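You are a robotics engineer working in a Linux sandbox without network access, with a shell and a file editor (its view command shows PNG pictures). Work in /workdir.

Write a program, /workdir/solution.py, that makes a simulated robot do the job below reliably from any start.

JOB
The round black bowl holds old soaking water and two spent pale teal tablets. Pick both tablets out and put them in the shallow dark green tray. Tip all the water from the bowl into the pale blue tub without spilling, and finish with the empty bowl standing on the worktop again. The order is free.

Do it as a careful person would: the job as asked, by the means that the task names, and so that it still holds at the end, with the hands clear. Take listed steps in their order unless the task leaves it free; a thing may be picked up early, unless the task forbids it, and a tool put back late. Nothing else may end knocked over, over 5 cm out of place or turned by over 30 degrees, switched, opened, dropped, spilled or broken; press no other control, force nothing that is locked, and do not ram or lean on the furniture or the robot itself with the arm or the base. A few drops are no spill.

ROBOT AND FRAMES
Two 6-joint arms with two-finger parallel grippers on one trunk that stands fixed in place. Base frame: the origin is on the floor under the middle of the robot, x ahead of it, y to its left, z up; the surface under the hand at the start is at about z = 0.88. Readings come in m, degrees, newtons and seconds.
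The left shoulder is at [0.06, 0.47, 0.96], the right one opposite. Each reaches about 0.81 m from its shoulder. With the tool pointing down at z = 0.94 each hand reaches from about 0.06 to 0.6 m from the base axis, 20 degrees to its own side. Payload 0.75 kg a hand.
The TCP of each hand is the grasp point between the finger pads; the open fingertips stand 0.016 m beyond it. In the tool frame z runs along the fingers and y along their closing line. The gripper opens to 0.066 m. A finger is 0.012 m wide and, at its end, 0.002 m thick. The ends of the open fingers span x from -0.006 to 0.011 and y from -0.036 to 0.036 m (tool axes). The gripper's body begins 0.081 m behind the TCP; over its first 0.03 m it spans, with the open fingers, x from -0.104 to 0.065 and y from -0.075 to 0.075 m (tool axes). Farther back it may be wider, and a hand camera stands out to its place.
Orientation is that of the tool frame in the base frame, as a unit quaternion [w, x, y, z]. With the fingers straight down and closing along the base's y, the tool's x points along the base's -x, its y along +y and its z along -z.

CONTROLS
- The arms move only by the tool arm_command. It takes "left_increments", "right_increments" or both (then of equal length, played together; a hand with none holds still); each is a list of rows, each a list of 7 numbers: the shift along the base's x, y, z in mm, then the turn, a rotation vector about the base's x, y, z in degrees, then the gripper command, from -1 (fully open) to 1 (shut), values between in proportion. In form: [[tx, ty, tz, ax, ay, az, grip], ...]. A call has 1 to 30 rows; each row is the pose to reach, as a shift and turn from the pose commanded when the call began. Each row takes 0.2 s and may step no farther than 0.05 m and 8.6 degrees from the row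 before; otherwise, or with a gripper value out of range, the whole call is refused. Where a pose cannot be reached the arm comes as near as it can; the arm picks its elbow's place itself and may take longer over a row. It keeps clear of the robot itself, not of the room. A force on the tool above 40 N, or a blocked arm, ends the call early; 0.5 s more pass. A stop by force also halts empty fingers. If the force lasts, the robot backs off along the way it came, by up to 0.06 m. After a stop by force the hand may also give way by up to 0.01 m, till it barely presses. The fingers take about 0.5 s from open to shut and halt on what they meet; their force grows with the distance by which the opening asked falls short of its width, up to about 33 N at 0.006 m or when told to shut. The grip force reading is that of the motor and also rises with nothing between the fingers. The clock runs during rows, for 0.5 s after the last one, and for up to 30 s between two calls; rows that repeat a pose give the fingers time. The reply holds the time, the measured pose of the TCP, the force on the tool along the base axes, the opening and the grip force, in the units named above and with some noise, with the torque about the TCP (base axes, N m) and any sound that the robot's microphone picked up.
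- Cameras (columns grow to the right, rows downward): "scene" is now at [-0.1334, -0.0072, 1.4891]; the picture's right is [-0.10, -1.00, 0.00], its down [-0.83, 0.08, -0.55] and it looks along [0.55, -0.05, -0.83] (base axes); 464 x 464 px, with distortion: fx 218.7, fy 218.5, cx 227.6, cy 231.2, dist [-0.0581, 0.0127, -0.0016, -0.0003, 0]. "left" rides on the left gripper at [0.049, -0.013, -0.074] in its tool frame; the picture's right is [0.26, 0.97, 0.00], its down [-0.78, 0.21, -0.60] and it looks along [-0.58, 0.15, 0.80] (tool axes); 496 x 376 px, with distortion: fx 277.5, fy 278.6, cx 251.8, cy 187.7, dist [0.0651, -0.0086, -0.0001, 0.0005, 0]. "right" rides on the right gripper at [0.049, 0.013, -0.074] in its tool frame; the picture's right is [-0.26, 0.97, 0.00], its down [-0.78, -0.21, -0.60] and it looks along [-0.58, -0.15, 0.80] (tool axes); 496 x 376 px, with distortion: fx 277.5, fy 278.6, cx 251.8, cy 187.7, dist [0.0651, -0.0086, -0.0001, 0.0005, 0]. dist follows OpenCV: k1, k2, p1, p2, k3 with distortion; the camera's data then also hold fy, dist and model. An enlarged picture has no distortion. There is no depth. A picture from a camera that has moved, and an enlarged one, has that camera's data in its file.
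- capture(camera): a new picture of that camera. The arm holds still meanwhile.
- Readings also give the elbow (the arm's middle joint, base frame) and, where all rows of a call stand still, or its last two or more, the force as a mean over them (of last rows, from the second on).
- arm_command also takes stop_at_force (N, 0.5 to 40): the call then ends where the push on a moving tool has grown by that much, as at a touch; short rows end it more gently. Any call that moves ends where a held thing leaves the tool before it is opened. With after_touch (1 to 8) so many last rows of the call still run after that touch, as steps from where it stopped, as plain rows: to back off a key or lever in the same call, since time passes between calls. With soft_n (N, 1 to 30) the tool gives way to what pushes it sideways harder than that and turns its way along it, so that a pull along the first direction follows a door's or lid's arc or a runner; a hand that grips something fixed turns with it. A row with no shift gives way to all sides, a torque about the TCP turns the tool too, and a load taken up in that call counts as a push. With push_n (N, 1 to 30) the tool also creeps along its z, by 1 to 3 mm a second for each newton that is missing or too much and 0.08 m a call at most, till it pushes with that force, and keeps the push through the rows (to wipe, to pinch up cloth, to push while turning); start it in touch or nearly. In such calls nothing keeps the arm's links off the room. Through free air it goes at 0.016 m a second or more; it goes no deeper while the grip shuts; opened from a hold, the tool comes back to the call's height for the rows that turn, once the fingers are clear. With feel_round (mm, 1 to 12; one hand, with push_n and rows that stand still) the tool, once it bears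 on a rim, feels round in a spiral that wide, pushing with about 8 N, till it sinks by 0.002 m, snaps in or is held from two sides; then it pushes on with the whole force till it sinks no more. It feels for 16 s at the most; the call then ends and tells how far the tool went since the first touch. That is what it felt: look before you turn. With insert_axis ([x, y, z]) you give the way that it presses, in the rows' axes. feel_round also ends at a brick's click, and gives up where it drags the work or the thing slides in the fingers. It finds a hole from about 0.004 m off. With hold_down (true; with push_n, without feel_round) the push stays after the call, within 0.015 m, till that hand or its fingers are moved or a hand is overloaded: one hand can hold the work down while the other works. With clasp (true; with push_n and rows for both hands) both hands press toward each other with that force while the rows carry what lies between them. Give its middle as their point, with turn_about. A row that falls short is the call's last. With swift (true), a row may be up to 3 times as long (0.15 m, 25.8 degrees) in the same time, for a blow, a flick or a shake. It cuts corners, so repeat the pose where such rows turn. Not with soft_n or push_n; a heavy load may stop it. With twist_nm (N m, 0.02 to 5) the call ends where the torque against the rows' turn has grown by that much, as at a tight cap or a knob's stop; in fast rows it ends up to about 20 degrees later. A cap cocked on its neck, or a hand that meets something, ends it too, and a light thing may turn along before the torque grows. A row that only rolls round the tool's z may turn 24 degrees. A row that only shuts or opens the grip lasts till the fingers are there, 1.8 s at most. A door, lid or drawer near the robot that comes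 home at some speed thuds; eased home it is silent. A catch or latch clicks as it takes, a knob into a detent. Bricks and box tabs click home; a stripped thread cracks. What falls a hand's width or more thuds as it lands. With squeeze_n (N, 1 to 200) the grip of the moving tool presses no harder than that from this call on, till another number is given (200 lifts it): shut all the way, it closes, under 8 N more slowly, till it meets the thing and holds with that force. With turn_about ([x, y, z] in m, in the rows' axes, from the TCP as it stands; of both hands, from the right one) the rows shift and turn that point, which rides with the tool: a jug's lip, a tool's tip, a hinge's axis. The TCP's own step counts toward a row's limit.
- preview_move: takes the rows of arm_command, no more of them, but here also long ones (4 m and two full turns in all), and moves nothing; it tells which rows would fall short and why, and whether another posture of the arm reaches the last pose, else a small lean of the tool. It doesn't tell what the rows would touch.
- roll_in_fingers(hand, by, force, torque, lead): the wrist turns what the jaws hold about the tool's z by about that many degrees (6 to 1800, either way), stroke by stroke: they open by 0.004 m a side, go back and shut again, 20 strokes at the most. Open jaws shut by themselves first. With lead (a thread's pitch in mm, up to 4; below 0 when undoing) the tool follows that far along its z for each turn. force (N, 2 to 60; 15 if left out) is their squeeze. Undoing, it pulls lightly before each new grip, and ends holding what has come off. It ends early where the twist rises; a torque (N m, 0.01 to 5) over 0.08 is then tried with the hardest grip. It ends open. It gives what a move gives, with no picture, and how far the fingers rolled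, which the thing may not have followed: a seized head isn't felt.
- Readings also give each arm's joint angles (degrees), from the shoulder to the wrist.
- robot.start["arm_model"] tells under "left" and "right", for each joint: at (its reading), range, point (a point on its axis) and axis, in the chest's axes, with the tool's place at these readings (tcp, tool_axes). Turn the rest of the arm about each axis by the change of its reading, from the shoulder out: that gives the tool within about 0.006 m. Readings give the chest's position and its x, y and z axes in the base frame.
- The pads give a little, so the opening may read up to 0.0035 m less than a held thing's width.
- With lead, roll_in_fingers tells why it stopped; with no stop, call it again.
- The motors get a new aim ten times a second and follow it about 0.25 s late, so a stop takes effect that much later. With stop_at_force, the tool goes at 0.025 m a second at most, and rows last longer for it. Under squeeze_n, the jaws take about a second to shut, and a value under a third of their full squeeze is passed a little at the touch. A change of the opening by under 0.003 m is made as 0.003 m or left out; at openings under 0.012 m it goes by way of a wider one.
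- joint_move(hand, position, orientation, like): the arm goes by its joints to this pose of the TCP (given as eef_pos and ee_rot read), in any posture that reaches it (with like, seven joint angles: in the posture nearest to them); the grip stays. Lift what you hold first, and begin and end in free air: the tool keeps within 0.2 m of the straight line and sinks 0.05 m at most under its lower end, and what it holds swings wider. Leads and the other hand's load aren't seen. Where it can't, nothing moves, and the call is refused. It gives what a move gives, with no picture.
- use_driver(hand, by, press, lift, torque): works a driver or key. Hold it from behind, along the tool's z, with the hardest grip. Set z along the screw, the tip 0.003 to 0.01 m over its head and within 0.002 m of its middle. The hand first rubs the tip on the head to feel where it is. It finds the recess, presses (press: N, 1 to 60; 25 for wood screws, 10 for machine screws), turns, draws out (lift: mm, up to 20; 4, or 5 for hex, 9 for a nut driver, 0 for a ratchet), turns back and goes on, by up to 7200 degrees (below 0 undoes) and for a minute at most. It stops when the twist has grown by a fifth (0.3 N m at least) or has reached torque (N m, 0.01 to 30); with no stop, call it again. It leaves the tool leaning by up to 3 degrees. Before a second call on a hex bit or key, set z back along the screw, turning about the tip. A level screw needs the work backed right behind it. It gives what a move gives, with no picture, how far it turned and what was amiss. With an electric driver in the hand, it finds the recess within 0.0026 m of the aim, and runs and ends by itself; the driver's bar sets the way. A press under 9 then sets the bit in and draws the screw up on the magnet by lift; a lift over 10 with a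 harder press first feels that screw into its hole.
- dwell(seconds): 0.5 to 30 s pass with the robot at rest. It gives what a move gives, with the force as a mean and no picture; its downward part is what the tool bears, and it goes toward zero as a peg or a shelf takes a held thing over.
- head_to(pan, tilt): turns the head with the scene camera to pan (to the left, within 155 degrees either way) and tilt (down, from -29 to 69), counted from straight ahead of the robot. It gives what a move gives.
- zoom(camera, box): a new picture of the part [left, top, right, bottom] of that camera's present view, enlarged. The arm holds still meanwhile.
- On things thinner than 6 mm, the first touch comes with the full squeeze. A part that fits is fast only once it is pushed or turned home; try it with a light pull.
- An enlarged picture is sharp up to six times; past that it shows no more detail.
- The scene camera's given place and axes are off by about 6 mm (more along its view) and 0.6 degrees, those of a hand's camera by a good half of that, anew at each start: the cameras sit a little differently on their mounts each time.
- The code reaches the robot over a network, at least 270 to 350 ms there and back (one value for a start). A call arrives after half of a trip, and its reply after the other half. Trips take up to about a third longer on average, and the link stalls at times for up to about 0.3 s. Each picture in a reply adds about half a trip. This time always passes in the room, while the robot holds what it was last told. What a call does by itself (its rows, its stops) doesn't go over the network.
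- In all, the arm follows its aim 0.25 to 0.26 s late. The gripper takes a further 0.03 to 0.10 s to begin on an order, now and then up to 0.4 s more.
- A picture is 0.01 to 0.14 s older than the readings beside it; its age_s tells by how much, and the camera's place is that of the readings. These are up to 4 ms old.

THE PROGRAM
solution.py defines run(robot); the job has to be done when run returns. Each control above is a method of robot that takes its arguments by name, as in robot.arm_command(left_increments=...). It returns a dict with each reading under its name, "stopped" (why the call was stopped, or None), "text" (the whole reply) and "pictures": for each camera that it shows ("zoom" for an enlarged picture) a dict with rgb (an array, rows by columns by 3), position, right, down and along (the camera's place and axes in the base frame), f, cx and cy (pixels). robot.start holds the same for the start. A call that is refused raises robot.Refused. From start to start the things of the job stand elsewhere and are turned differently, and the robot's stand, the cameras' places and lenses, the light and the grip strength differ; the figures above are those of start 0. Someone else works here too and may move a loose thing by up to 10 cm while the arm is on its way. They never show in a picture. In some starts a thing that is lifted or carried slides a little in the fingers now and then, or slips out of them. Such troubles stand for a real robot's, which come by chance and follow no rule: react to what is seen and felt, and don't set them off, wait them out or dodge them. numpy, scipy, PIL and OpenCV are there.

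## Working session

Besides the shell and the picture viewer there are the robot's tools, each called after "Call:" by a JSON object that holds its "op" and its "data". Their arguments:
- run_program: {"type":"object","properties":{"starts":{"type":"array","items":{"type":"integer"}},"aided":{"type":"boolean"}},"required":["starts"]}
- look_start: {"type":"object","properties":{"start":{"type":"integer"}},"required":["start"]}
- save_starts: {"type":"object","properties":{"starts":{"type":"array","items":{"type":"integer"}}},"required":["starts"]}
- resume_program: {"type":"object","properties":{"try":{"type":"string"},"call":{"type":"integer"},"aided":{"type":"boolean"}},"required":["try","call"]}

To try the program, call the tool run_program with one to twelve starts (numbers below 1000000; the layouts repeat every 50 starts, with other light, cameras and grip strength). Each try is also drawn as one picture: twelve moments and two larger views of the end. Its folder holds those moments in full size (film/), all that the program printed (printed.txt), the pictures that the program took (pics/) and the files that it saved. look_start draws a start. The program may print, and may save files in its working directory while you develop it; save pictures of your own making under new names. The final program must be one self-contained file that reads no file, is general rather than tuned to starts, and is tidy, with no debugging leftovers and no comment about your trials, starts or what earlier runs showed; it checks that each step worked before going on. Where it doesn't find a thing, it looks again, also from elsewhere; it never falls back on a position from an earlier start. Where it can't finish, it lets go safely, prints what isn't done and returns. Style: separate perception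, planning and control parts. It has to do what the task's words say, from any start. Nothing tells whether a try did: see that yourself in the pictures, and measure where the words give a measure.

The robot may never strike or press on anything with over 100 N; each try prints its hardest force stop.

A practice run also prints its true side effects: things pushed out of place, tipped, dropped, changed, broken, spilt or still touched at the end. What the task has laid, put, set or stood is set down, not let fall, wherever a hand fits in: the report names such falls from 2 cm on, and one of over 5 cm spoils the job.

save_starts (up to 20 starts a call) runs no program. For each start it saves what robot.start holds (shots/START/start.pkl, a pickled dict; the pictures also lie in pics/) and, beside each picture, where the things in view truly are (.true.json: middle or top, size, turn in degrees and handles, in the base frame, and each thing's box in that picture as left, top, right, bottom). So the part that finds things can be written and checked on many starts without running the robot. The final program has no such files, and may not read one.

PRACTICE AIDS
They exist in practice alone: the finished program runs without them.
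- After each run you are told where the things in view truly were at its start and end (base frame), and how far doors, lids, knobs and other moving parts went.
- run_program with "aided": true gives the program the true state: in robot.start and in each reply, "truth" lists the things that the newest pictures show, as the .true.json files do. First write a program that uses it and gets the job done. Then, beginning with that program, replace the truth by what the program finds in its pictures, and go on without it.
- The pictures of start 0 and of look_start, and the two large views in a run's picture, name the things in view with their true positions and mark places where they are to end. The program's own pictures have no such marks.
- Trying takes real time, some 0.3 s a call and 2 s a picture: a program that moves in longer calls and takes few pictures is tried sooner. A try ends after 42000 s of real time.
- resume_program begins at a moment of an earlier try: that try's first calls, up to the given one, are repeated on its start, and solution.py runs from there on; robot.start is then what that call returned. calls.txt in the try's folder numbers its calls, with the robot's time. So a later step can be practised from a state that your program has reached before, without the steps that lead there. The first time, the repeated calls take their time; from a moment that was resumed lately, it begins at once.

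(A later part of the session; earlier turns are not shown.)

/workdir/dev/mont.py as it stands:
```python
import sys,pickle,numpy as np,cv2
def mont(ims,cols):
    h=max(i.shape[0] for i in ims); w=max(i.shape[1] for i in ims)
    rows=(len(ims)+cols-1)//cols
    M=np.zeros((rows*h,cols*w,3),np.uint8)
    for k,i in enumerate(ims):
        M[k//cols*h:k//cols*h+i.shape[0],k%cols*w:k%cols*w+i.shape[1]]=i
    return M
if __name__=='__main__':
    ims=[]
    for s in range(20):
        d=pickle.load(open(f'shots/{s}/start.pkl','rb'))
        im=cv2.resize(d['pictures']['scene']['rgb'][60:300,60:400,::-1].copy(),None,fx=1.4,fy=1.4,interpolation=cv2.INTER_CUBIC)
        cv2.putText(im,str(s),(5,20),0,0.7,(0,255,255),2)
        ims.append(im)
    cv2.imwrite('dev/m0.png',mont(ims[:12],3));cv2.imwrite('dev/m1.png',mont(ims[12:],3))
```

```bash
cd /workdir/dev; sed -n 290,560p p3_control.py; cat dev_log.py; cat mk.sh
```

```text
    def move_tablets(self):
        self.find_all_tablets()
        for _ in range(6):
            waiting = [tablet for tablet in self.scene.tablets if self.scene.holder(tablet) != "tray"]
            if not waiting:
                return
            options = [(arm, tablet, plan_pick(self.scene, arm.reach, tablet)) for arm in self.arms for tablet in waiting]
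            options = [(arm, tablet, pick) for arm, tablet, pick in options if pick.pose is not None
                       and plan_place(self.scene, arm.reach, tray_spots(self.scene), pick.pose).pose is not None]
            if options:
                arm, tablet, pick = max(options, key=lambda option: option[2].score + 0.002 * (not option[0].parked))
                if self.pick_tablet(self.use(arm), tablet, pick.pose):
                    self.place_tablet(arm)
            elif self.scene.tablets_in("bowl"):
                self.bring_bowl_nearer("tray")
                self.inspect("bowl")
            else:
                raise Trouble("a tablet lies out of reach")
        raise Trouble("the tablets did not get into the tray")

    def sight_tablet(self, arm, tablet, slack):
        """The tablet as a hand sees it now, or None if it is no longer within slack of its place."""
        place = tablet.foot.copy()
        self.observe(arm, self.scene.holder(tablet))
        return next((tablet for tablet in self.scene.tablets if tablet.distance(place) < slack), None)

    def pick_tablet(self, arm, tablet, grasp):
        """Takes a tablet; False if it has moved so far that the grasp must be planned again."""
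        arm.grip = -1.0
        self.aim(arm, tablet.foot + 0.025 * UP, grasp.axes)
        tablet = self.sight_tablet(arm, tablet, 0.012)
        grasp = tablet and plan_pick(self.scene, arm.reach, tablet, grasp.axes).pose
        if grasp is None:
            return False
        arm.set_gap(TABLET_GAP)
        arm.follow([tips_at(grasp, RIM_LEVEL + 0.015)], step=0.012)
        aimed = tablet.foot.copy()
        tablet = self.sight_tablet(arm, tablet, 0.006)
        if tablet is None:
            return False
        grasp, way = grasp.moved(tablet.foot - aimed), -grasp.axes[:, 2]
        if arm.lower(grasp, way, beyond=0.002) > 0.004:
            arm.rise(RIM_LEVEL + 0.02, way)
            raise Trouble("the fingers did not get down to the tablet")
        arm.set_gap(0.0, squeeze_n=TABLET_SQUEEZE)
        if not 0.004 < arm.gap < 0.028:
            arm.set_gap(TABLET_GAP)
            arm.rise(RIM_LEVEL + 0.02, way)
            raise Trouble("the fingers missed the tablet")
        self.carrier = arm
        self.scene.tablets.remove(tablet)
        arm.rise(RIM_LEVEL + 0.01, way)
        return True

    def place_tablet(self, arm):
        grasp = arm.pose
        for _ in range(4):
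            place = plan_place(self.scene, arm.reach, tray_spots(self.scene), grasp).pose
            if place is None:
                raise Trouble("the tray is out of reach")
            self.aim(arm, self.scene.vessels["tray"].foot, place.axes, step=0.02)
            try:
                moved = self.observe(arm, "tray")[1] > 0.02
            except Trouble:
                moved = self.anything_moved()
            if not moved:
                place = plan_place(self.scene, arm.reach, tray_spots(self.scene), grasp, place).pose or place
                arm.travel(place, step=0.02)
                if not self.anything_moved():
                    break
        else:
            raise Trouble("the tray does not stay in one place")
        before = len(self.scene.tablets_in("tray"))
        self.set_tablet_down(arm, place)
        arm.grip = -1.0
        self.aim(arm, self.scene.vessels["tray"].foot, place.axes)
        self.observe(arm, "tray")
        if len(self.scene.tablets_in("tray")) <= before:
            raise Trouble("the tablet does not show in the tray")

    def set_tablet_down(self, arm, place):
        arm.follow([place.moved(0.04 * UP)], step=0.012)
        arm.look(self.worktop)
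        if arm.gap < 0.004:
            raise Trouble("the tablet has left the fingers")
        if arm.lower(place.moved(0.003 * UP)) > 0.015:
            raise Trouble("something is in the way of the tablet")
        arm.set_gap(TABLET_GAP + 0.003)
        self.carrier = None
        arm.rise(RIM_LEVEL + 0.02)

    # The bowl

    def plan_hold(self, purpose):
        """The arm, hold and bowl pose that suit taking the bowl and then a purpose, which gives a Choice."""
        spot, options = self.scene.vessels["bowl"].foot[None], []
        for arm, (side, lean) in itertools.product(self.arms, PINCHES):
            hold = pinch(side, lean)
            taking = plan_standing(self.scene, arm.reach, hold, spot, np.zeros(1))
            if taking.pose is not None:
                options.append((taking.score + purpose(arm.reach, hold).score - 0.0003 * abs(lean), arm, hold, taking.pose))
        score, *plan = max(options, key=lambda option: option[0], default=[-np.inf])
        return plan if np.isfinite(score) else None

    def take_bowl(self, purpose):
        """Pinches the bowl's rim and lifts it; gives its pose before that, or None if no hold suits the purpose."""
        for _ in range(4):
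            plan = self.plan_hold(purpose)
            if plan is None:
                return None
            arm, hold, bowl = plan
            self.use(arm).grip = -1.0
            self.aim(arm, bowl.position + 0.03 * UP, (bowl @ hold).axes)
            moved = self.observe(arm, "bowl")[1]
            bowl = plan_standing(self.scene, arm.reach, hold, self.scene.vessels["bowl"].foot[None], np.zeros(1),
                                 bearing(bowl.axes[:, 0]) + np.arange(-20, 21, 5)).pose
            if moved < 0.03 and bowl is not None:
                arm.set_gap(RIM_GAP)
                arm.follow([(bowl @ hold).moved((PINCH_DEPTH + 0.02) * UP)], step=0.012)
                arm.look(self.worktop)
                if not self.anything_moved():
                    break
        else:
            raise Trouble("the bowl does not stay in one place")
        if arm.lower(bowl @ hold) > 0.006:
            raise Trouble("the fingers did not get over the bowl's rim")
        arm.set_gap(0.0, squeeze_n=FULL_SQUEEZE)
        self.carrier, self.hold = arm, hold
        arm.rise(arm.tip[2] + CARRY_LEVEL - WORKTOP)
        self.check_hold()
        return bowl

    @property
    def carried_bowl(self):
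        return self.carrier.pose @ self.hold.inverse()

    def check_hold(self):
        if self.carrier.gap < 0.0003:
            raise Trouble("the bowl is not in the fingers")

    def carry_bowl(self, bowl):
        """Rights the carried bowl and takes it to carrying height over an upright pose."""
        arm, above = self.carrier, bowl.moved((CARRY_LEVEL - bowl.position[2]) * UP) @ self.hold
        arm.follow(list(righting_poses(self.carried_bowl) @ self.hold), step=0.015)
        arm.rise(above.apply(TIP)[2])
        arm.follow([above], step=0.018, step_angle=4.0)
        self.check_hold()

    def stand_bowl(self, bowl):
        """Sets the carried bowl down in a pose, or nearby if that place is taken."""
        arm, hold = self.carrier, self.hold
        self.carry_bowl(bowl)
        self.anything_moved()
        if any(self.scene.vessels[name].outside_by(bowl.position) < BOWL_RADIUS + 0.004 for name in ("tray", "tub")):
            bowl = self.free_stand(arm.reach, hold, bowl.position).pose
            if bowl is None:
                raise Trouble("there is no free place for the bowl")
            self.carry_bowl(bowl)
        arm.follow([(bowl @ hold).moved(0.03 * UP)], step=0.01)
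        if arm.lower(bowl @ hold, beyond=0.012) > 0.022:
            raise Trouble("something is in the way of the bowl")
        arm.set_gap(RIM_GAP)
        self.carrier = self.hold = None
        self.scene.update(Thing("bowl", bowl.position))
        arm.rise(RIM_LEVEL + 0.035)

    def free_stand(self, reach, hold, wanted, slack=0.0):
        """A free place for the bowl within slack of a wanted point, or else as near to it as can be."""
        spots = self.scene.free_spots(BOWL_RADIUS + 0.014, ["bowl"])[::5]
        cost = (np.maximum(np.linalg.norm((spots - wanted)[:, :2], axis=1) - slack, 0)
                + 0.1 * self.scene.vessels["bowl"].distance(spots))
        nearest = np.argsort(cost)[:300]
        return plan_standing(self.scene, reach, hold, spots[nearest], cost[nearest], np.arange(0, 360, 30))

    def bring_bowl_nearer(self, name):
        """Moves the bowl well within reach of the arm that serves a vessel best."""
        wanted = min(SHOULDERS.values(), key=self.scene.vessels[name].distance)
        slack = 0.45 if name == "tray" else 0.6
        if self.take_bowl(lambda reach, hold: self.free_stand(reach, hold, wanted, slack)) is None:
            raise Trouble("the bowl is out of reach")
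        arm = self.carrier
        self.stand_bowl(self.free_stand(arm.reach, self.hold, wanted, slack).pose)
        arm.park()
        self.anything_moved()

    def empty_bowl(self):
        if self.poured:
            return
        for _ in range(3):
            stand = self.take_bowl(lambda reach, hold: plan_pour(self.scene, reach, hold))
            if stand is not None:
                break
            self.bring_bowl_nearer("tub")
        else:
            raise Trouble("no hand can take the bowl to the tub")
        self.pour(self.carrier)
        self.stand_bowl(stand)
        floor_brightness(self.inspect("bowl"), self.scene.vessels["bowl"])

    def pour(self, arm):
        """Tips the bowl a little, checks the tub once more, and then tips it slowly past level."""
        for _ in range(4):
            bowls = plan_pour(self.scene, arm.reach, self.hold).pose
            if bowls is None:
                raise Trouble("the tub is out of reach")
            tools = bowls @ self.hold
            self.carry_bowl(bowls[0])
            arm.go(tools[0], step=0.01)
            arm.follow(list(tools[:READY + 1]), step=0.01, step_angle=3.1)
            arm.look(self.worktop)
            arm.go(tools[READY], step=0.01)
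            if not self.anything_moved():
                break
        else:
            raise Trouble("the tub does not stay in one place")
        arm.go(tools[READY + 1], tolerance=0.004, step=0.005)
        for tool in tools[READY + 2:]:
            self.check_hold()
            arm.follow([tool], step=0.004, step_angle=1.0)
        self.robot.dwell(seconds=3)
        self.poured = True

    # The end

    def check_result(self):
        for arm in self.arms:
            arm.park()
        bowl = self.scene.vessels["bowl"]
        view = self.head.close_up(bowl.foot + 0.03 * UP, 0.15)
        if find_vessel(view, "bowl", bowl) is None:
            raise Trouble("the bowl does not stand where it was set down")
        self.scene.tablets = []
        self.anything_moved()
        self.find_all_tablets()
        if len(self.scene.tablets_in("tray")) < 2:
            raise Trouble("the tray does not show both tablets")
        self.left_to_do = []

    def let_go(self):
        """Sets down whatever is carried, and parks both hands."""
        arm = self.carrier
        if arm and self.hold is not None and arm.gap >= 0.0003:
            stand = self.free_stand(arm.reach, self.hold, self.scene.vessels["bowl"].foot).pose
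            if stand is None:
                raise Trouble("there is no free place for the bowl")
            self.stand_bowl(stand)
        elif arm and self.hold is None and arm.gap > 0.004:
            spots = self.scene.free_spots(0.05)[::20]
            spots = spots[np.argsort(np.linalg.norm(spots - arm.tip, axis=1))[:60]]
            place = plan_place(self.scene, arm.reach, spots, arm.pose).pose
            if place is None:
                raise Trouble("there is no free place for the tablet")
            arm.travel(place)
            self.set_tablet_down(arm, place)
        elif arm:
            arm.set_gap(RIM_GAP)
        self.carrier = self.hold = None
        for arm in self.arms:
            arm.park()


def run(robot):
    Job(robot).do()


import pickle
class Logged:
    def __init__(s,r): s.r=r; s.start=r.start; s.Refused=r.Refused; s.log=[]; s.notes=[]
    def __getattr__(s,n):
        def f(**k):
            o=getattr(s.r,n)(**k); s.log.append((n,k,o)); return o
        return f
def _fmt(x):
    if isinstance(x,Thing): return '%s(%.4f %.4f y%.0f s%.2f)'%(x.name,*x.foot[:2],x.yaw,x.support)
    if isinstance(x,(list,tuple)): return '['+' '.join(map(_fmt,x))+']'
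    if isinstance(x,Pose): return 'P%s yaw%.0f lean%.0f'%(x.position.round(4),bearing(-x.axes[:,0]),lean_of(x)) if x.position.ndim==1 else 'Poses'
    if isinstance(x,(float,np.ndarray)): return str(np.round(x,4))
    return type(x).__name__ if isinstance(x,(View,Arm)) else str(x)
def note(*a): LOG.notes.append((len(LOG.log),' '.join(map(_fmt,a))))
def _wrap(owner,name,after):
    g=globals(); f=g[name] if owner is None else getattr(owner,name)
    def w(*a,**k):
        try: r=f(*a,**k)
        except Trouble as e: note(name,'TROUBLE',str(e)[:150]); raise
        note(name,*after(r,*a)); return r
    if owner is None: g[name]=w
    else: setattr(owner,name,w)
_wrap(None,'find_vessel',lambda r,v,n,*a:[n,r])
_wrap(None,'find_tablets',lambda r,*a:[r])
_wrap(None,'has_left',lambda r,v,t:[t.name,bool(r)])
_wrap(None,'floor_brightness',lambda r,*a:[float(r)])
_wrap(WorktopMap,'locate',lambda r,*a:[r is not None])
_wrap(None,'range_error',lambda r,*a:[r])
_wrap(Arm,'look',lambda r,s,*a:[s.hand,(s.reach.shift*1000).round(1),turn_between(np.eye(3),s.reach.twist).round(1),'mount',((s.mount.position-s.nominal.position)*1000).round(1),float(s.mount_support)])
_wrap(Arm,'lower',lambda r,s,g,*a:[s.hand,'miss',((s.pose.position-g.position)*1000).round(1),'F',s.upward_force,g,'margin',float(s.reach.margin(g))])
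_wrap(Arm,'set_gap',lambda r,s,g:[s.hand,g,'->',s.gap])
for _n in ('pick_tablet','place_tablet','take_bowl','stand_bowl','pour','check_result','survey','move_tablets','bring_bowl_nearer','anything_moved'): _wrap(Job,_n,lambda r,*a:[r])
_run=run
def run(robot):
    global LOG
    LOG=Logged(robot)
    try: _run(LOG)
    finally:
        if 'replay' not in vars(type(robot)): pickle.dump(dict(start=robot.start,log=LOG.log,notes=LOG.notes),open('log.pkl','wb'))
#!/bin/bash
cd /workdir/dev; cat p0_head.py p1_perception.py p2_planning.py p3_control.py "$@" > ../solution.py
```

```bash
cd /workdir/dev; cat t40.py t41.py mkkin.py notes.py calls.py tr.py mkres.py; ls ../runs
```

```text
from load import *
class K:
    def __init__(s,m):
        i=s.i=[0,1,3,4,5,6]; s.q0=np.array(m['at'])[i]; s.pt=np.array(m['point'])[i]+[0,0,.96]; s.ax=unit(np.array(m['axis'])[i])
        u,_,vt=np.linalg.svd(np.array(m['tool_axes']).T); s.tool=Pose(np.array(m['tcp'])+[0,0,.96],u@vt)
    def chain(s,q):
        T=Pose(np.zeros(3),np.eye(3)); A=[];P=[]
        for a,p,d in zip(s.ax,s.pt,np.array(q)[s.i]-s.q0):
            A.append(T.axes@a);P.append(T.apply(p)); r=turn(a,d); T=T@Pose(p-r@p,r)
        return T@s.tool,np.array(A),np.array(P)
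    def jac(s,q):
        t,A,P=s.chain(q); return np.r_[np.cross(A,t.position-P).T*1000*np.pi/180,A.T]   # mm,deg per deg
    def grav(s,q,load=0):
        t,A,P=s.chain(q); coms=[None,(P[1]+P[2])/2,(P[2]+P[3])/2,(P[3]+P[4])/2,P[4]+.06*t.axes[:,2],t.position-.1*t.axes[:,2]]; ms=[0,.8,.32,.41,.12,.45]
        return np.array([sum(A[j]@np.cross(coms[k]-P[j],-9.8*ms[k]*UP) for k in range(max(j,1),6))+A[j]@np.cross(t.position-P[j],-9.8*load*UP) for j in range(6)])
def obs(D,l):
    true=Pose(*l['cam'])@Pose(*D['mount'][l['hand']]).inverse(); r=Pose(*l['reading'])
    off=np.r_[np.mean(list(D['off'].values()),0),0]
    return np.r_[(true.position-off-r.position)*1000,turn_between(r.axes,true.axes)]
if __name__=='__main__':
  for f in sys.argv[1:]:
    D=pickle.load(open(f'kin/{f}.pkl','rb'))
    for h in HANDS:
        k=K(D['model'][h])
        for l in D['looks']:
            if l['hand']==h:
                e=obs(D,l); print(f[4:],h[0],'%3d'%l['n'],'q',np.array(l['q'])[k.i].round().astype(int),'err',e.round(1),'as joints',np.linalg.solve(k.jac(l['q']),e).round(1))
from t40 import *
def rawobs(D,l):
    true=Pose(*l['cam'])@Pose(*D['mount'][l['hand']]).inverse(); r=Pose(*l['reading'])
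    return np.r_[(true.position-r.position)*1000,turn_between(r.axes,true.axes)]
def design(k,q,reading):
    p=reading[0]; 
    return np.c_[k.jac(q),np.eye(6)[:,:3]]
def run(prior,noise,verbose=False,comp=np.zeros(6),resid=1):
  res=[]
  for f in sorted(glob.glob('kin/*.pkl')):
    D=pickle.load(open(f,'rb')); B=D['bowl']
    if not B: continue
    top=max(B,key=lambda b:b['tilt'])
    if top['tilt']<60: continue
    h=top['hand']; k=K(D['model'][h]); off=np.r_[D['off']['tub'],0]
    Ls=[l for l in D['looks'] if l['hand']==h and l['n']<top['n']]
    A=np.vstack([design(k,l['q'],l['reading'])/noise[:,None] for l in Ls]+[np.diag(1/prior)])
    y=[rawobs(D,l)-k.jac(l['q'])@(comp*k.grav(l['q'])) for l in Ls]
    x=np.linalg.lstsq(A,np.r_[np.concatenate([v/noise for v in y]),np.zeros(len(prior))],rcond=None)[0]
    r=resid*(y[-1]-design(k,Ls[-1]['q'],Ls[-1]['reading'])@x)
    o=[]
    for b in B:
        if b['n']>top['n'] or b['tilt']<25: continue
        e=design(k,b['q'],b['reading'])@x+r+k.jac(b['q'])@(comp*k.grav(b['q'])); new=Pose(*b['reading']).moved(e[:3]/1000,e[3:])
        row=[b['tilt']]
        for tool in (Pose(*b['est']),new):
            bowl=tool@Pose(*b['hold']).inverse(); row+=[*(b['true']+off-bowl.apply(np.array([0,0,.03])))*1000,b['tilt']-np.degrees(np.arccos(bowl.axes[2,2]))]
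        o.append(row)
    a=unit(bowl.axes[:,2]*[1,1,0]); F=np.array([a,np.cross(UP,a),UP]); o=np.array(o); o[:,1:4]=o[:,1:4]@F.T; o[:,5:8]=o[:,5:8]@F.T
    pick=[np.abs(o[:,0]-t).argmin() for t in (30,65,95)]; res.append(o[pick[1:],5:])
    if verbose: print(f[4:-4],len(Ls),'old',*o[pick,1:5].round().astype(int),'new',*o[pick,5:].round().astype(int),x.round(1))
  return np.sqrt((np.array(res)**2).mean((0,1)))
if __name__=='__main__':
  print(run(np.array([2,2,2,5,3,4,10,10,3.]),np.array([1.5,1.5,1.5,.4,.4,.4]),True))
  for pr in ([2,2,2,5,3,4,10,10,3.],[2,1,1,5,1,4,10,10,5.],[2,2,3,5,4,4,10,10,10.],[2,1,1.5,5,2,4,15,15,2.]):
    print(pr,[run(np.array(pr),np.array([p,p,p,.4,.4,.4]),resid=rs).round(1) for p in (1,3) for rs in (0,1)])
# per run: located looks (joints, reading, true pose) and carried-bowl samples -> kin/RUN.pkl
import sys,pickle,glob,numpy as np,io,contextlib,types,os
os.makedirs('kin',exist_ok=True)
for tag in sys.argv[1:]:
    d=sorted(glob.glob(f'/workdir/runs/*{tag}'))[-1]; L=pickle.load(open(d+'/log.pkl','rb'))
    m=types.ModuleType('old'); sys.modules['old']=m; G=m.__dict__
    exec(compile(open(d+'/solution.py').read(),'old','exec'),G)
    class End(BaseException): pass
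    D=dict(model=L['start']['arm_model'],looks=[],bowl=[]); last={}
    P=lambda p:(p.position.copy(),p.axes.copy())
    class R:
        class Refused(Exception): pass
        start=L['start']; i=0
        def __getattr__(s,n):
            def f(**k):
                if s.i and J.scene is not None:
                    T={t['name']:t for t in L['log'][s.i-1][2]['truth']}
                    if 'off' not in D: D['off']={n:J.scene.vessels[n].foot[:2]-T[k]['centre'][:2] for n,k in (('tub','detergent tablet tub'),('bowl','tint bowl'))}
                    if J.hold is not None and 'tint bowl' in T:
                        h=J.carrier.hand; D['bowl'].append(dict(n=s.i,hand=h,q=last[h+'_joint angles'],reading=P(J.carrier.reading),est=P(J.carrier.pose),hold=P(J.hold),true=np.array(T['tint bowl']['centre']),tilt=T['tint bowl']['tilt'],yaw=T['tint bowl']['yaw']))
                if s.i>=len(L['log']) or L['log'][s.i][0]!=n: raise End
                s.i+=1; o=L['log'][s.i-1][2]; last.update({a:b for a,b in o.items() if a.startswith(('left_','right_'))}); return o
            return f
    r=R(); G['LOG']=G['Logged'](r); J=G['Job'](G['LOG'])
    loc=G['WorktopMap'].locate; cur={}
    def loc2(s,v): cur['v']=loc(s,v); return cur['v']
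    G['WorktopMap'].locate=loc2; look=G['Arm'].look
    def look2(s,*a):
        x=look(s,*a)
        if cur['v'] is not None: D['looks'].append(dict(n=r.i,hand=s.hand,q=last[s.hand+'_joint angles'],reading=P(s.reading),cam=P(cur['v'].pose),loaded=J.hold is not None,force=last[s.hand+'_force']))
        return x
    G['Arm'].look=look2
    try:
        with contextlib.redirect_stdout(io.StringIO()): J.do()
    except End: pass
    D['mount']={a.hand:P(a.mount) for a in J.arms}
    pickle.dump(D,open(f'kin/{tag}.pkl','wb')); print(tag,len(D['looks']),len(D['bowl']),flush=True)
import pickle,sys,glob
L=pickle.load(open(glob.glob(f'/workdir/runs/*{sys.argv[1]}/log.pkl')[0],'rb'))
for n,t in L['notes']:
    if len(sys.argv)<3 or any(w in t for w in sys.argv[2:]): print(n,t.replace('np.float64','').replace('array','').replace('  ',' '))
# calls.py RUN lo hi hand : per-call rows, readings, truth of held things
from load import *
L=run_log(sys.argv[1]); h=sys.argv[4]; last=None
for i,(n,k,o) in enumerate(L['log']):
    if h+'_eef_pos' not in o: 
        if int(sys.argv[2])<=i+1<=int(sys.argv[3]): print(i+1,n)
        continue
    p=read_pose(o,h)
    if int(sys.argv[2])<=i+1<=int(sys.argv[3]):
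        rows=np.array(k.get(h+'_increments',np.zeros((1,7))))
        near=[t for t in o['truth'] if t['name'] in('cleaning tablet','tint bowl') and np.linalg.norm(np.array(t['centre'])-p.position)<.085]
        T=' '.join('%s%s t%.0f'%(t['name'][-4:],(np.array(t['centre'])*1000).round().astype(int),t['tilt']) for t in near)
        print(i+1,'t%.1f'%o['clock'],len(rows),'cmd',rows[-1,:6].round().astype(int),'miss',((p.position-last.position)*1000-rows[-1,:3]).round().astype(int),'at',(p.position*1000).round().astype(int),'gap %.1f'%(o[h+'_finger_gap']*1000),'F',np.round(o[h+'_force']).astype(int),T,(o['stopped'] or '')[:50],o.get('sound',''))
    last=p
# tr.py RUN [lo hi] : changes of the true places during a run
import pickle,sys,glob,numpy as np
L=pickle.load(open(sorted(glob.glob(f'/workdir/runs/*{sys.argv[1]}/log.pkl'))[-1],'rb'))
lo,hi=(int(sys.argv[2]),int(sys.argv[3])) if len(sys.argv)>3 else (0,9999)
S={'tint bowl':'bowl','spent battery tray':'tray','detergent tablet tub':'tub','cleaning tablet':'tab'}
last={}
for i,(n,k,o) in enumerate(L['log']):
    out=[]; cur={}
    for t in o.get('truth',[]):
        if t['name'] in S: cur.setdefault(S[t['name']],[]).append(np.r_[t['centre'],t['tilt']/3000])
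    for key,vs in cur.items():
        for v in vs:
            if not any(np.abs(v-w).max()<.0016 for w in last.get(key,[])):
                out.append('%s(%.0f %.0f %.0f%s)'%(key,*v[:3]*1000,' t%.0f'%(v[3]*3000) if v[3] else '')); 
                l=last.setdefault(key,[])
                if len(l)>=(2 if key=='tab' else 1):
                    others=[w for w in l if not any(u is not v and np.abs(u-w).max()<.0016 for u in vs)] or l
                    w=min(others,key=lambda w:np.abs(v-w).max()); last[key]=l=[u for u in l if u is not w]
                l.append(v)
    if out and lo<=i+1<=hi: print(i+1,n[:4],*out,end=' | ')
print()
# mkres.py RUN CALL snippet.py : builds solution.py = parts + dev_log + state of that run at that call + snippet (defines go(J))
import sys,pickle,glob,zlib,base64,numpy as np,io,contextlib
d=sorted(glob.glob(f'/workdir/runs/*{sys.argv[1]}'))[-1]; N=int(sys.argv[2]); L=pickle.load(open(d+'/log.pkl','rb'))
G={'__name__':'old'}; import types; m=types.ModuleType('old'); sys.modules['old']=m; G=m.__dict__
exec(compile(open(d+'/solution.py').read(),'old','exec'),G)
class End(BaseException): pass
class R:
    class Refused(Exception): pass
    start=L['start']; i=0
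    def __getattr__(s,n):
        def f(**k):
            if s.i>=N: raise End
            assert L['log'][s.i][0]==n
            s.i+=1; return L['log'][s.i-1][2]
        return f
G['LOG']=G['Logged'](R()); J=G['Job'](G['LOG'])
try:
    with contextlib.redirect_stdout(io.StringIO()): J.do()
except End: pass
P=lambda p:None if p is None else (p.position,p.axes)
last={}
for n,k,o in L['log'][:N]: last.update({a:b for a,b in o.items() if a.startswith(('left_','right_'))})
wide=[o for n,k,o in L['log'][:N] if n=='capture' and k['camera']=='scene'][-1]['pictures']['scene']
S=dict(start=L['start'],last=last,wide=wide,vessels={n:(v.foot,v.yaw) for n,v in J.scene.vessels.items()},tablets=[t.foot for t in J.scene.tablets],
  grain=J.worktop.grain.astype('float16'),bare=J.worktop.bare,eye=J.worktop.eye,offset=J.head.offset,hold=P(J.hold),carrier=J.carrier and J.carrier.hand,
  arms={a.hand:(a.reach.shift,a.reach.twist,P(a.mount),a.mount_support,a.grip,a.parked) for a in J.arms},boxes=[k['box'] for n,k,o in L['log'][:N] if n=='zoom'])
src=''.join(open(f'/workdir/dev/{f}').read() for f in ['p0_head.py','p1_perception.py','p2_planning.py','p3_control.py','dev_log.py'])
src+='\nimport zlib,base64\nS=pickle.loads(zlib.decompress(base64.b64decode(%r)))\n'%base64.b64encode(zlib.compress(pickle.dumps(S)))
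src+='''
def _run(robot):
    robot.start=S['start']; J=Job(robot)
    for a in J.arms:
        a.take(S['last']); a.reach.shift,a.reach.twist,m,a.mount_support,a.grip,a.parked=S['arms'][a.hand]; a.mount=Pose(*m)
        if a.hand==S['carrier']: J.carrier=a
    J.hold=S['hold'] and Pose(*S['hold'])
    J.worktop=WorktopMap.__new__(WorktopMap); J.worktop.__dict__.update(grain=S['grain'].astype('float32'),bare=S['bare'],eye=S['eye'])
    J.head.offset,J.head.bare=S['offset'],S['bare']; J.head.wide=J.head.corrected(S['wide'])
    J.scene=Scene({n:Thing(n,*v) for n,v in S['vessels'].items()},J.worktop); J.scene.tablets=[Thing('tablet',f) for f in S['tablets']]
    try: go(J)
    except (Trouble,robot.Refused) as e: print('trouble',e)
'''+open(sys.argv[3]).read()
open('/workdir/solution.py','w').write(src); print(len(src),S['carrier'],S['vessels'])
002_start0
003_start0
004_start0
005_start1
005_start15
005_start18
005_start4
005_start53
005_start58
005_start6
005_start61
005_start64
005_start9
006_start0
007_start0
008_start0
009_start0
010_start0
011_start0
012_start0
012_start1
012_start2
012_start3
012_start4
012_start6
013_start3
014_start1
014_start16
014_start2
014_start3
014_start4
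014_start7
015_start16
016_start16
```

```bash
cd /workdir/dev; cat ../runs/014_start2/printed.txt; python notes.py 014_start2 | grep -v "locate\|has_left" | awk '$1>85' | cut -c1-200 | head -80; python tr.py 014_start2 85 400; cat pics.py fp.py replay.py load.py
```

```text
Setback: the bowl is not where it was
Setback: the bowl is not where it was
Setback: the bowl is not where it was
Not done: putting both tablets in the tray; emptying the bowl into the tub and standing it back
87 pick_tablet True
91 look left [-10.  1.9  2.6] [-4.3 1.9 1.2] mount [-0.4 0.4 1. ] 0.6395
91 find_vessel tray tray(0.5066 0.1206 y114 s0.83)
91 find_tablets []
94 find_vessel bowl bowl(0.3285 0.1495 y0 s0.97)
94 anything_moved True
96 look left [-10.  1.3  0.7] [-4.  2.5 0.9] mount [-0.4 0.4 1. ] 0.6395
96 find_vessel tray tray(0.5064 0.1202 y114 s0.95)
96 find_tablets []
102 anything_moved False
104 look left [-9.  6. -1.6] [-3.8 2.3 2.1] mount [-0.4 0.4 1. ] 0.6395
113 lower left miss [-0.2 -0.  0.5] F 5.6 P[0.5323 0.119 0.9035] yaw-5 lean32 margin 0.0589
114 set_gap left 0.035 -> 0.0346
119 look left [-9.7 2.3 0.8] [-4.2 2.4 0.7] mount [-0.4 0.4 1. ] 0.6395
119 find_vessel tray tray(0.5048 0.1204 y114 s0.99)
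119 find_tablets [tablet(0.5358 0.1192 y0 s1.00) tablet(0.5049 0.1246 y-0 s1.00)]
119 place_tablet None
119 move_tablets None
122 look right [-0.2 -0.7 1. ] [-0.  1.7 2.4] mount [-3.8 -1.  8.9] 0.6993
124 look right [-2.3 -3.6 -3. ] [-2.  0.1 1.4] mount [-3.8 -1.  8.9] 0.6993
124 find_vessel bowl None
124 find_tablets []
124 take_bowl TROUBLE the bowl is not where it was
127 find_vessel bowl bowl(0.3297 0.1508 y0 s1.00)
128 range_error [-0.0002 0.0001 0.0008]
129 find_vessel bowl bowl(0.3285 0.1495 y0 s0.98)
129 find_vessel tray tray(0.5057 0.1203 y114 s1.00)
129 find_vessel tub tub(0.3841 -0.1319 y1 s1.00)
132 survey None
133 find_tablets [tablet(0.5350 0.1184 y-0 s0.96) tablet(0.5037 0.1247 y-0 s1.00)]
133 move_tablets None
135 look right [-1.8 -3.6 -3. ] [-2.  0.1 1.4] mount [-3.8 -1.  8.9] 0.6993
135 find_vessel bowl None
135 find_tablets []
135 take_bowl TROUBLE the bowl is not where it was
138 find_vessel bowl bowl(0.3297 0.1508 y0 s1.00)
139 range_error [-0.   0.   0.0001]
140 find_vessel bowl bowl(0.3285 0.1495 y0 s0.98)
140 find_vessel tray tray(0.5057 0.1203 y114 s1.00)
140 find_vessel tub tub(0.3841 -0.1318 y1 s1.00)
143 survey None
144 find_tablets [tablet(0.5350 0.1184 y-0 s0.96) tablet(0.5037 0.1247 y-0 s1.00)]
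144 move_tablets None
146 look right [-2.4 -3.3 -3.4] [-2.  0.1 1.5] mount [-3.8 -1.  8.9] 0.6993
146 find_vessel bowl None
146 find_tablets []
146 take_bowl TROUBLE the bowl is not where it was
85 arm_ tab(354 132 889) bowl(342 143 910) | 86 arm_ tab(337 148 926 t2) bowl(336 150 910) | 87 arm_ tab(340 140 954 t2) | 88 arm_ tab(340 138 980 t2) | 89 arm_ tab(467 133 996 t17) | 90 arm_ tab(516 131 967 t26) | 92 arm_ tab(516 133 977 t26) | 93 arm_ tab(520 97 1000 t35) | 95 arm_ tab(480 110 958 t6) | 97 arm_ tab(479 110 984 t5) | 98 arm_ tab(480 110 988 t5) | 100 arm_ tab(479 110 977 t6) | 101 arm_ tab(545 121 950 t18) | 103 arm_ tab(546 123 925 t20) | 105 arm_ tab(545 121 926 t21) | 106 arm_ tab(546 117 928 t21) | 107 arm_ tab(545 117 922 t20) | 108 arm_ tab(546 115 918 t20) | 109 arm_ tab(545 116 910 t20) | 110 arm_ tab(545 118 903 t20) | 111 arm_ tab(545 116 899 t20) | 112 arm_ tab(546 118 896 t21) | 113 arm_ tab(545 118 891 t20) | 114 arm_ tab(546 117 887) | 
import pickle,sys,glob,cv2,numpy as np
from mont import mont
L=pickle.load(open(glob.glob(f'/workdir/runs/*{sys.argv[1]}/log.pkl')[0],'rb'))
lo,hi=int(sys.argv[2]),int(sys.argv[3]); cams=sys.argv[4].split(','); sc=float(sys.argv[5]) if len(sys.argv)>5 else .8
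ims=[]
for i,(n,k,o) in enumerate(L['log']):
    for c,p in o['pictures'].items():
        if lo<=i+1<=hi and (c in cams or cams==['all']):
            im=cv2.resize((255*(p['rgb'][...,::-1]/255.)**.75).astype('uint8'),None,fx=sc,fy=sc,interpolation=cv2.INTER_AREA); cv2.putText(im,str(i+1),(4,18),0,.6,(0,255,255),2); ims.append(im)
cv2.imwrite('/workdir/dev/v.png',mont(ims,min(len(ims),int(1900/ims[0].shape[1]),int(np.ceil(len(ims)**.5*1.3)))))
# fp.py RUN scale cols n1 n2 ... : montage of a run's pics by file number
import sys,glob,cv2,numpy as np
from mont import mont
d=sorted(glob.glob(f'/workdir/runs/*{sys.argv[1]}'))[-1]; sc=float(sys.argv[2]); ims=[]
for n in sys.argv[4:]:
    for f in glob.glob(f'{d}/pics/{int(n):03d}_*.png'):
        im=cv2.imread(f); im=cv2.resize((255*(im/255.)**.75).astype('uint8'),None,fx=sc,fy=sc,interpolation=cv2.INTER_AREA); cv2.putText(im,n,(4,18),0,.6,(0,255,255),2); ims.append(im)
cv2.imwrite('/workdir/dev/v.png',mont(ims,int(sys.argv[3])))
# replays a logged run offline as far as the calls agree in name; use for debugging perception/planning
import sys,pickle,glob,traceback
from load import *
exec(compile(open('/workdir/dev/dev_log.py').read(),'dev_log.py','exec'))
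class End(BaseException): pass
class R:
    replay=True
    class Refused(Exception): pass
    def __init__(s,L,n): s.start=L['start']; s.log=L['log'][:n]; s.i=0
    def __getattr__(s,n):
        def f(**k):
            if s.i>=len(s.log) or s.log[s.i][0]!=n: raise End(s.i,n,k)
            s.i+=1; return s.log[s.i-1][2]
        return f
def replay(tag,n=None):
    global JOB,LOG
    LOG=Logged(R(run_log(tag),n)); JOB=Job(LOG)
    try: JOB.do()
    except End as e: print('replay ended',str(e.args)[:200])
    return JOB,LOG
if __name__=='__main__':
    replay(sys.argv[1],int(sys.argv[2]) if len(sys.argv)>2 else None)
    for n,t in LOG.notes[-12:]: print(n,t)
import sys,time,pickle,glob,json,os
from mont import mont
for f in ['p0_head.py','p1_perception.py','p2_planning.py','p3_control.py']:
    if os.path.exists('/workdir/dev/'+f): exec(compile(open('/workdir/dev/'+f).read(),f,'exec'))
np.set_printoptions(suppress=True,linewidth=200,precision=4)
NAMES={'bowl':'tint bowl','tray':'spent battery tray','tub':'detergent tablet tub'}
def gam(i,g=0.7): return (255*(i/255.)**g).astype('uint8')
def show(view,bodies,g=.7):
    im=np.ascontiguousarray(gam(view.rgb[...,::-1],g))
    for b in bodies: cv2.polylines(im,[cv2.convexHull(np.rint(view.project(b)*16).astype(np.int32))],True,(0,0,255),1,cv2.LINE_AA,4)
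    return im

DS=['1','4','6','9','15','18','53','58','61','64']
def run_log(tag): return pickle.load(open(sorted(glob.glob(f'/workdir/runs/*{tag}/log.pkl'))[-1],'rb'))
def pic(L,i): return list(L['log'][i-1][2]['pictures'].values())[0]
def fpic(tag,n):
    f=glob.glob(sorted(glob.glob(f'/workdir/runs/*{tag}'))[-1]+f'/pics/{n:03d}_*.png')[0]
    return dict(json.load(open(f[:-4]+'.json')),rgb=cv2.imread(f)[...,::-1].copy())
```

```bash
cd /workdir/dev; for s in 1 3 4 7 16; do echo == $s; cat ../runs/014_start$s/printed.txt | cut -c1-250; python notes.py 014_start$s floor_bri; done
```

```text
== 1
Done.
212 floor_brightness 0.2366
== 3
Setback: the tub is not where it was
Setback: the tub is not where it was
Setback: the tub is not where it was
Could not clear the hands: the tub is not where it was
Not done: putting both tablets in the tray; emptying the bowl into the tub and standing it back
== 4
Setback: the left arm was stopped: stopped in row 2 (left hand): the held thing left the tool; the commanded pose is now the measured one
Setback: the left arm was stopped: stopped in row 2 (left hand): the force on the tool passed its limit at 40 N (the readings are from after the stop); the commanded pose is now the measured one
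Done.
232 floor_brightness 0.2352
== 7
Setback: the bowl is not where it was
Done.
187 floor_brightness 0.2563
== 16
Setback: the left arm was stopped: stopped in row 5 (left hand): the held thing left the tool; the commanded pose is now the measured one
Done.
212 floor_brightness 0.245
```

```bash
cd /workdir/dev; python pics.py 014_start2 115 146 right,left 1.0; cp v.png v2.png; python notes.py 014_start7 | grep -v "locate\|has_left" | awk '$1>98 && $1<125' | cut -c1-200;  python pics.py 014_start7 100 122 right,left 1.0
```

```text
99 look left [-8.8 -7.5 -5.6] [ 3.7 -2.3 0.6] mount [-0.6 -0.2 0.4] 0.6402
99 find_vessel tray tray(0.4820 0.0740 y15 s1.00)
99 find_tablets [tablet(0.4877 0.0668 y0 s1.00) tablet(0.4735 0.0991 y-0 s0.86)]
99 place_tablet None
99 move_tablets None
104 look right [ 1.1 -4.5 0.2] [-5.1 -4.1 -1.5] mount [-1.7 0.5 4.2] 0.6107
107 look right [-9.6 1.4 -1.3] [-0.7 -2.5 -3. ] mount [-1.7 0.5 4.2] 0.6107
107 find_vessel bowl None
107 find_tablets []
107 take_bowl TROUBLE the bowl is not where it was
111 find_vessel bowl bowl(0.2964 0.1053 y-0 s1.00)
112 range_error [ 0.   -0.   -0.0003]
113 find_vessel bowl bowl(0.2957 0.1046 y-0 s0.97)
113 find_vessel tray tray(0.4811 0.0746 y15 s1.00)
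113 find_vessel tub tub(0.3756 -0.1597 y77 s0.99)
116 survey None
117 find_tablets [tablet(0.4868 0.0678 y0 s0.90) tablet(0.4721 0.1018 y0 s1.00)]
117 move_tablets None
119 look right [-8.5 1.2 -8.4] [-3.2 -2.7 -3.3] mount [-1.7 0.5 4.2] 0.6107
119 find_vessel bowl bowl(0.2963 0.1019 y-0 s0.51)
119 find_tablets []
120 set_gap right 0.026 -> 0.026
122 look right [-10.7  2.  0.5] [ 0.6 -4.5 -1.8] mount [-1.7 0.5 4.2] 0.6107
123 anything_moved False
```

View /workdir/dev/v2.png

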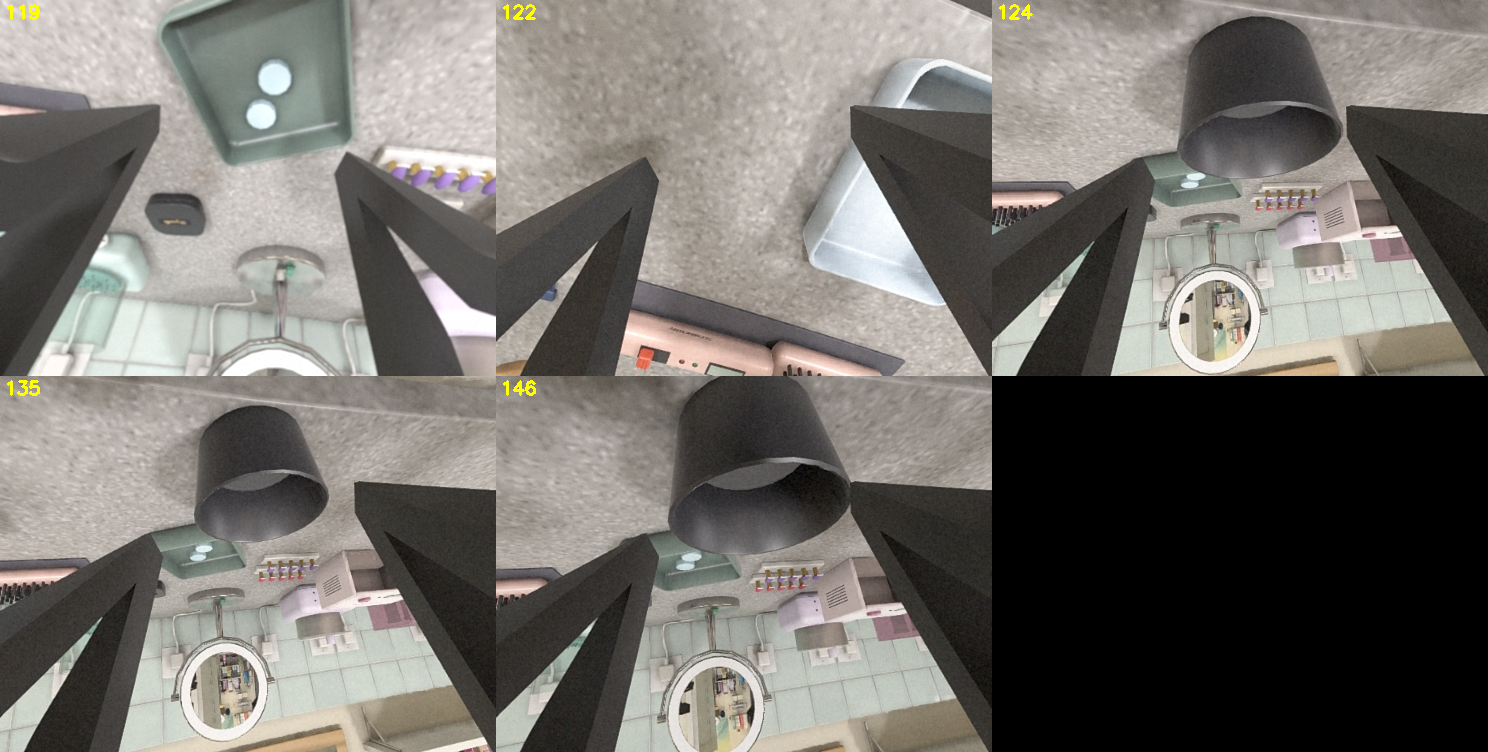

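View /workdir/dev/v.png

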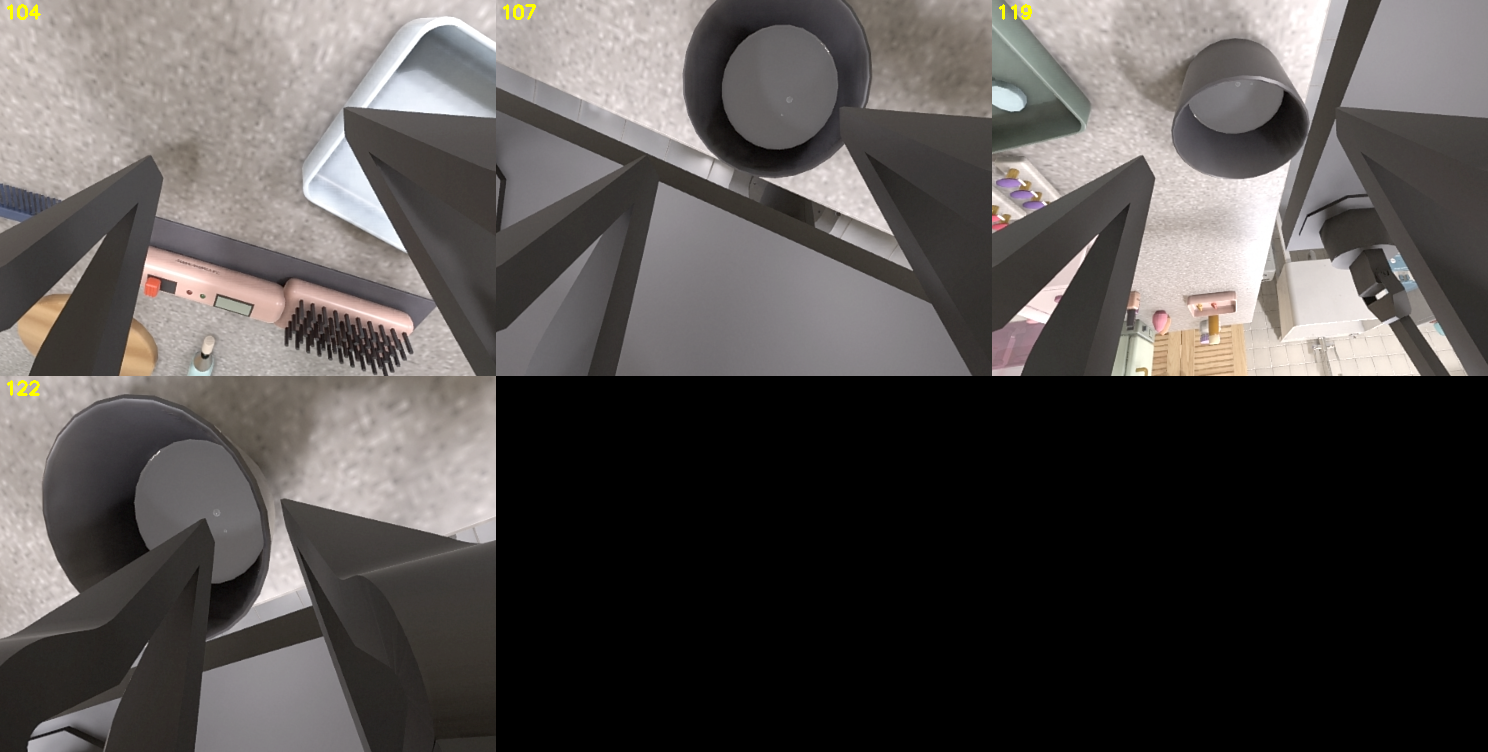

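```bash
cd /workdir/dev; cat mkset.py t38.py; ls sets; python mkset.py 014_start2 014_start7 014_start1 014_start3 014_start4 014_start16 2>&1 | tail -20
```

```text
# mkset.py RUN... : replays runs with their own code, saves every hand look / scene close-up (view, truth) to sets/RUN.pkl
import sys,pickle,glob,numpy as np,io,contextlib,types,os
os.makedirs('sets',exist_ok=True)
for tag in sys.argv[1:]:
    d=sorted(glob.glob(f'/workdir/runs/*{tag}'))[-1]; L=pickle.load(open(d+'/log.pkl','rb'))
    m=types.ModuleType('old'); sys.modules['old']=m; G=m.__dict__
    exec(compile(open(d+'/solution.py').read(),'old','exec'),G)
    class End(BaseException): pass
    class R:
        class Refused(Exception): pass
        start=L['start']; i=0
        def __getattr__(s,n):
            def f(**k):
                if s.i>=len(L['log']) or L['log'][s.i][0]!=n: raise End
                s.i+=1; return L['log'][s.i-1][2]
            return f
    r=R(); G['LOG']=G['Logged'](r); J=G['Job'](G['LOG']); out=[]
    def rec(kind,v,loc):
        if J.scene is None: return
        o=L['log'][r.i-1][2]
        out.append(dict(tag=tag,n=r.i,kind=kind,located=loc,pic=list(o['pictures'].values())[0],pose=(v.pose.position,v.pose.axes),open=np.packbits(v.open),bare=J.worktop.bare,truth=o.get('truth'),
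            known={n:(t.foot.copy(),t.yaw) for n,t in J.scene.vessels.items()},carrying=J.carrier and ('bowl' if J.hold is not None else 'tablet'),poured=J.poured))
    look=G['Arm'].look; cu=G['Head'].close_up
    def look2(s,*a):
        x=look(s,*a); rec('hand',*x) if isinstance(x,tuple) else rec('hand',x,[t for n,t in G['LOG'].notes if t.startswith('locate')][-1].endswith('True')); return x
    def cu2(s,p,spread):
        v=cu(s,p,spread); rec('scene%.2f'%spread,v,True); return v
    G['Arm'].look=look2; G['Head'].close_up=cu2
    try:
        with contextlib.redirect_stdout(io.StringIO()): J.do()
    except End: pass
    pickle.dump(out,open(f'sets/{tag}.pkl','wb')); print(tag,r.i,len(L['log']),len(out),flush=True)
from ps import *
bad=[];err={};ims=[]
for r in records(sys.argv[1] if len(sys.argv)>1 else '*'):
    v=r['view']
    if r['kind'] not in('hand',): continue
    for name in ('bowl','tray'):
        if name not in r['T']: continue
        H=r['T'][name]; vis=visible(v,H.points[-24:] if name=='tray' else H.points[-48:]).mean()
        if vis<.5 or np.linalg.norm(H.foot-v.pose.position)>.3: continue
        F=find_vessel(v,name,Thing(name,*r['known'][name]))
        if F is None or F.distance(H.foot)>.006:
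            bad.append((r['tag'][-1],r['n'],name)); im=show(v,[H.points] if F is None else [F.points],.8); im=cv2.resize(im,None,fx=.6,fy=.6)
            cv2.putText(im,'%s %d %s'%(r['tag'][1:].replace('start',''),r['n'],'none' if F is None else 'off'),(2,14),0,.45,(0,255,255),1); ims.append(im)
        elif r['located']: err.setdefault(name,[]).append((F.distance(H.foot),F.support))
for n,e in err.items():
    e=np.array(e); print(n,len(e),'err mm',np.percentile(e[:,0]*1000,[50,90,100]).round(1),'support',np.percentile(e[:,1],[0,10,50]).round(2))
print(bad)
if ims: cv2.imwrite('v.png',mont(ims[:18],6))
012_start0.pkl
012_start1.pkl
012_start2.pkl
012_start3.pkl
012_start4.pkl
012_start6.pkl
014_start2 147 147 33
014_start7 191 191 33
014_start1 216 216 28
014_start3 179 179 25
014_start4 236 236 36
014_start16 216 216 33
```

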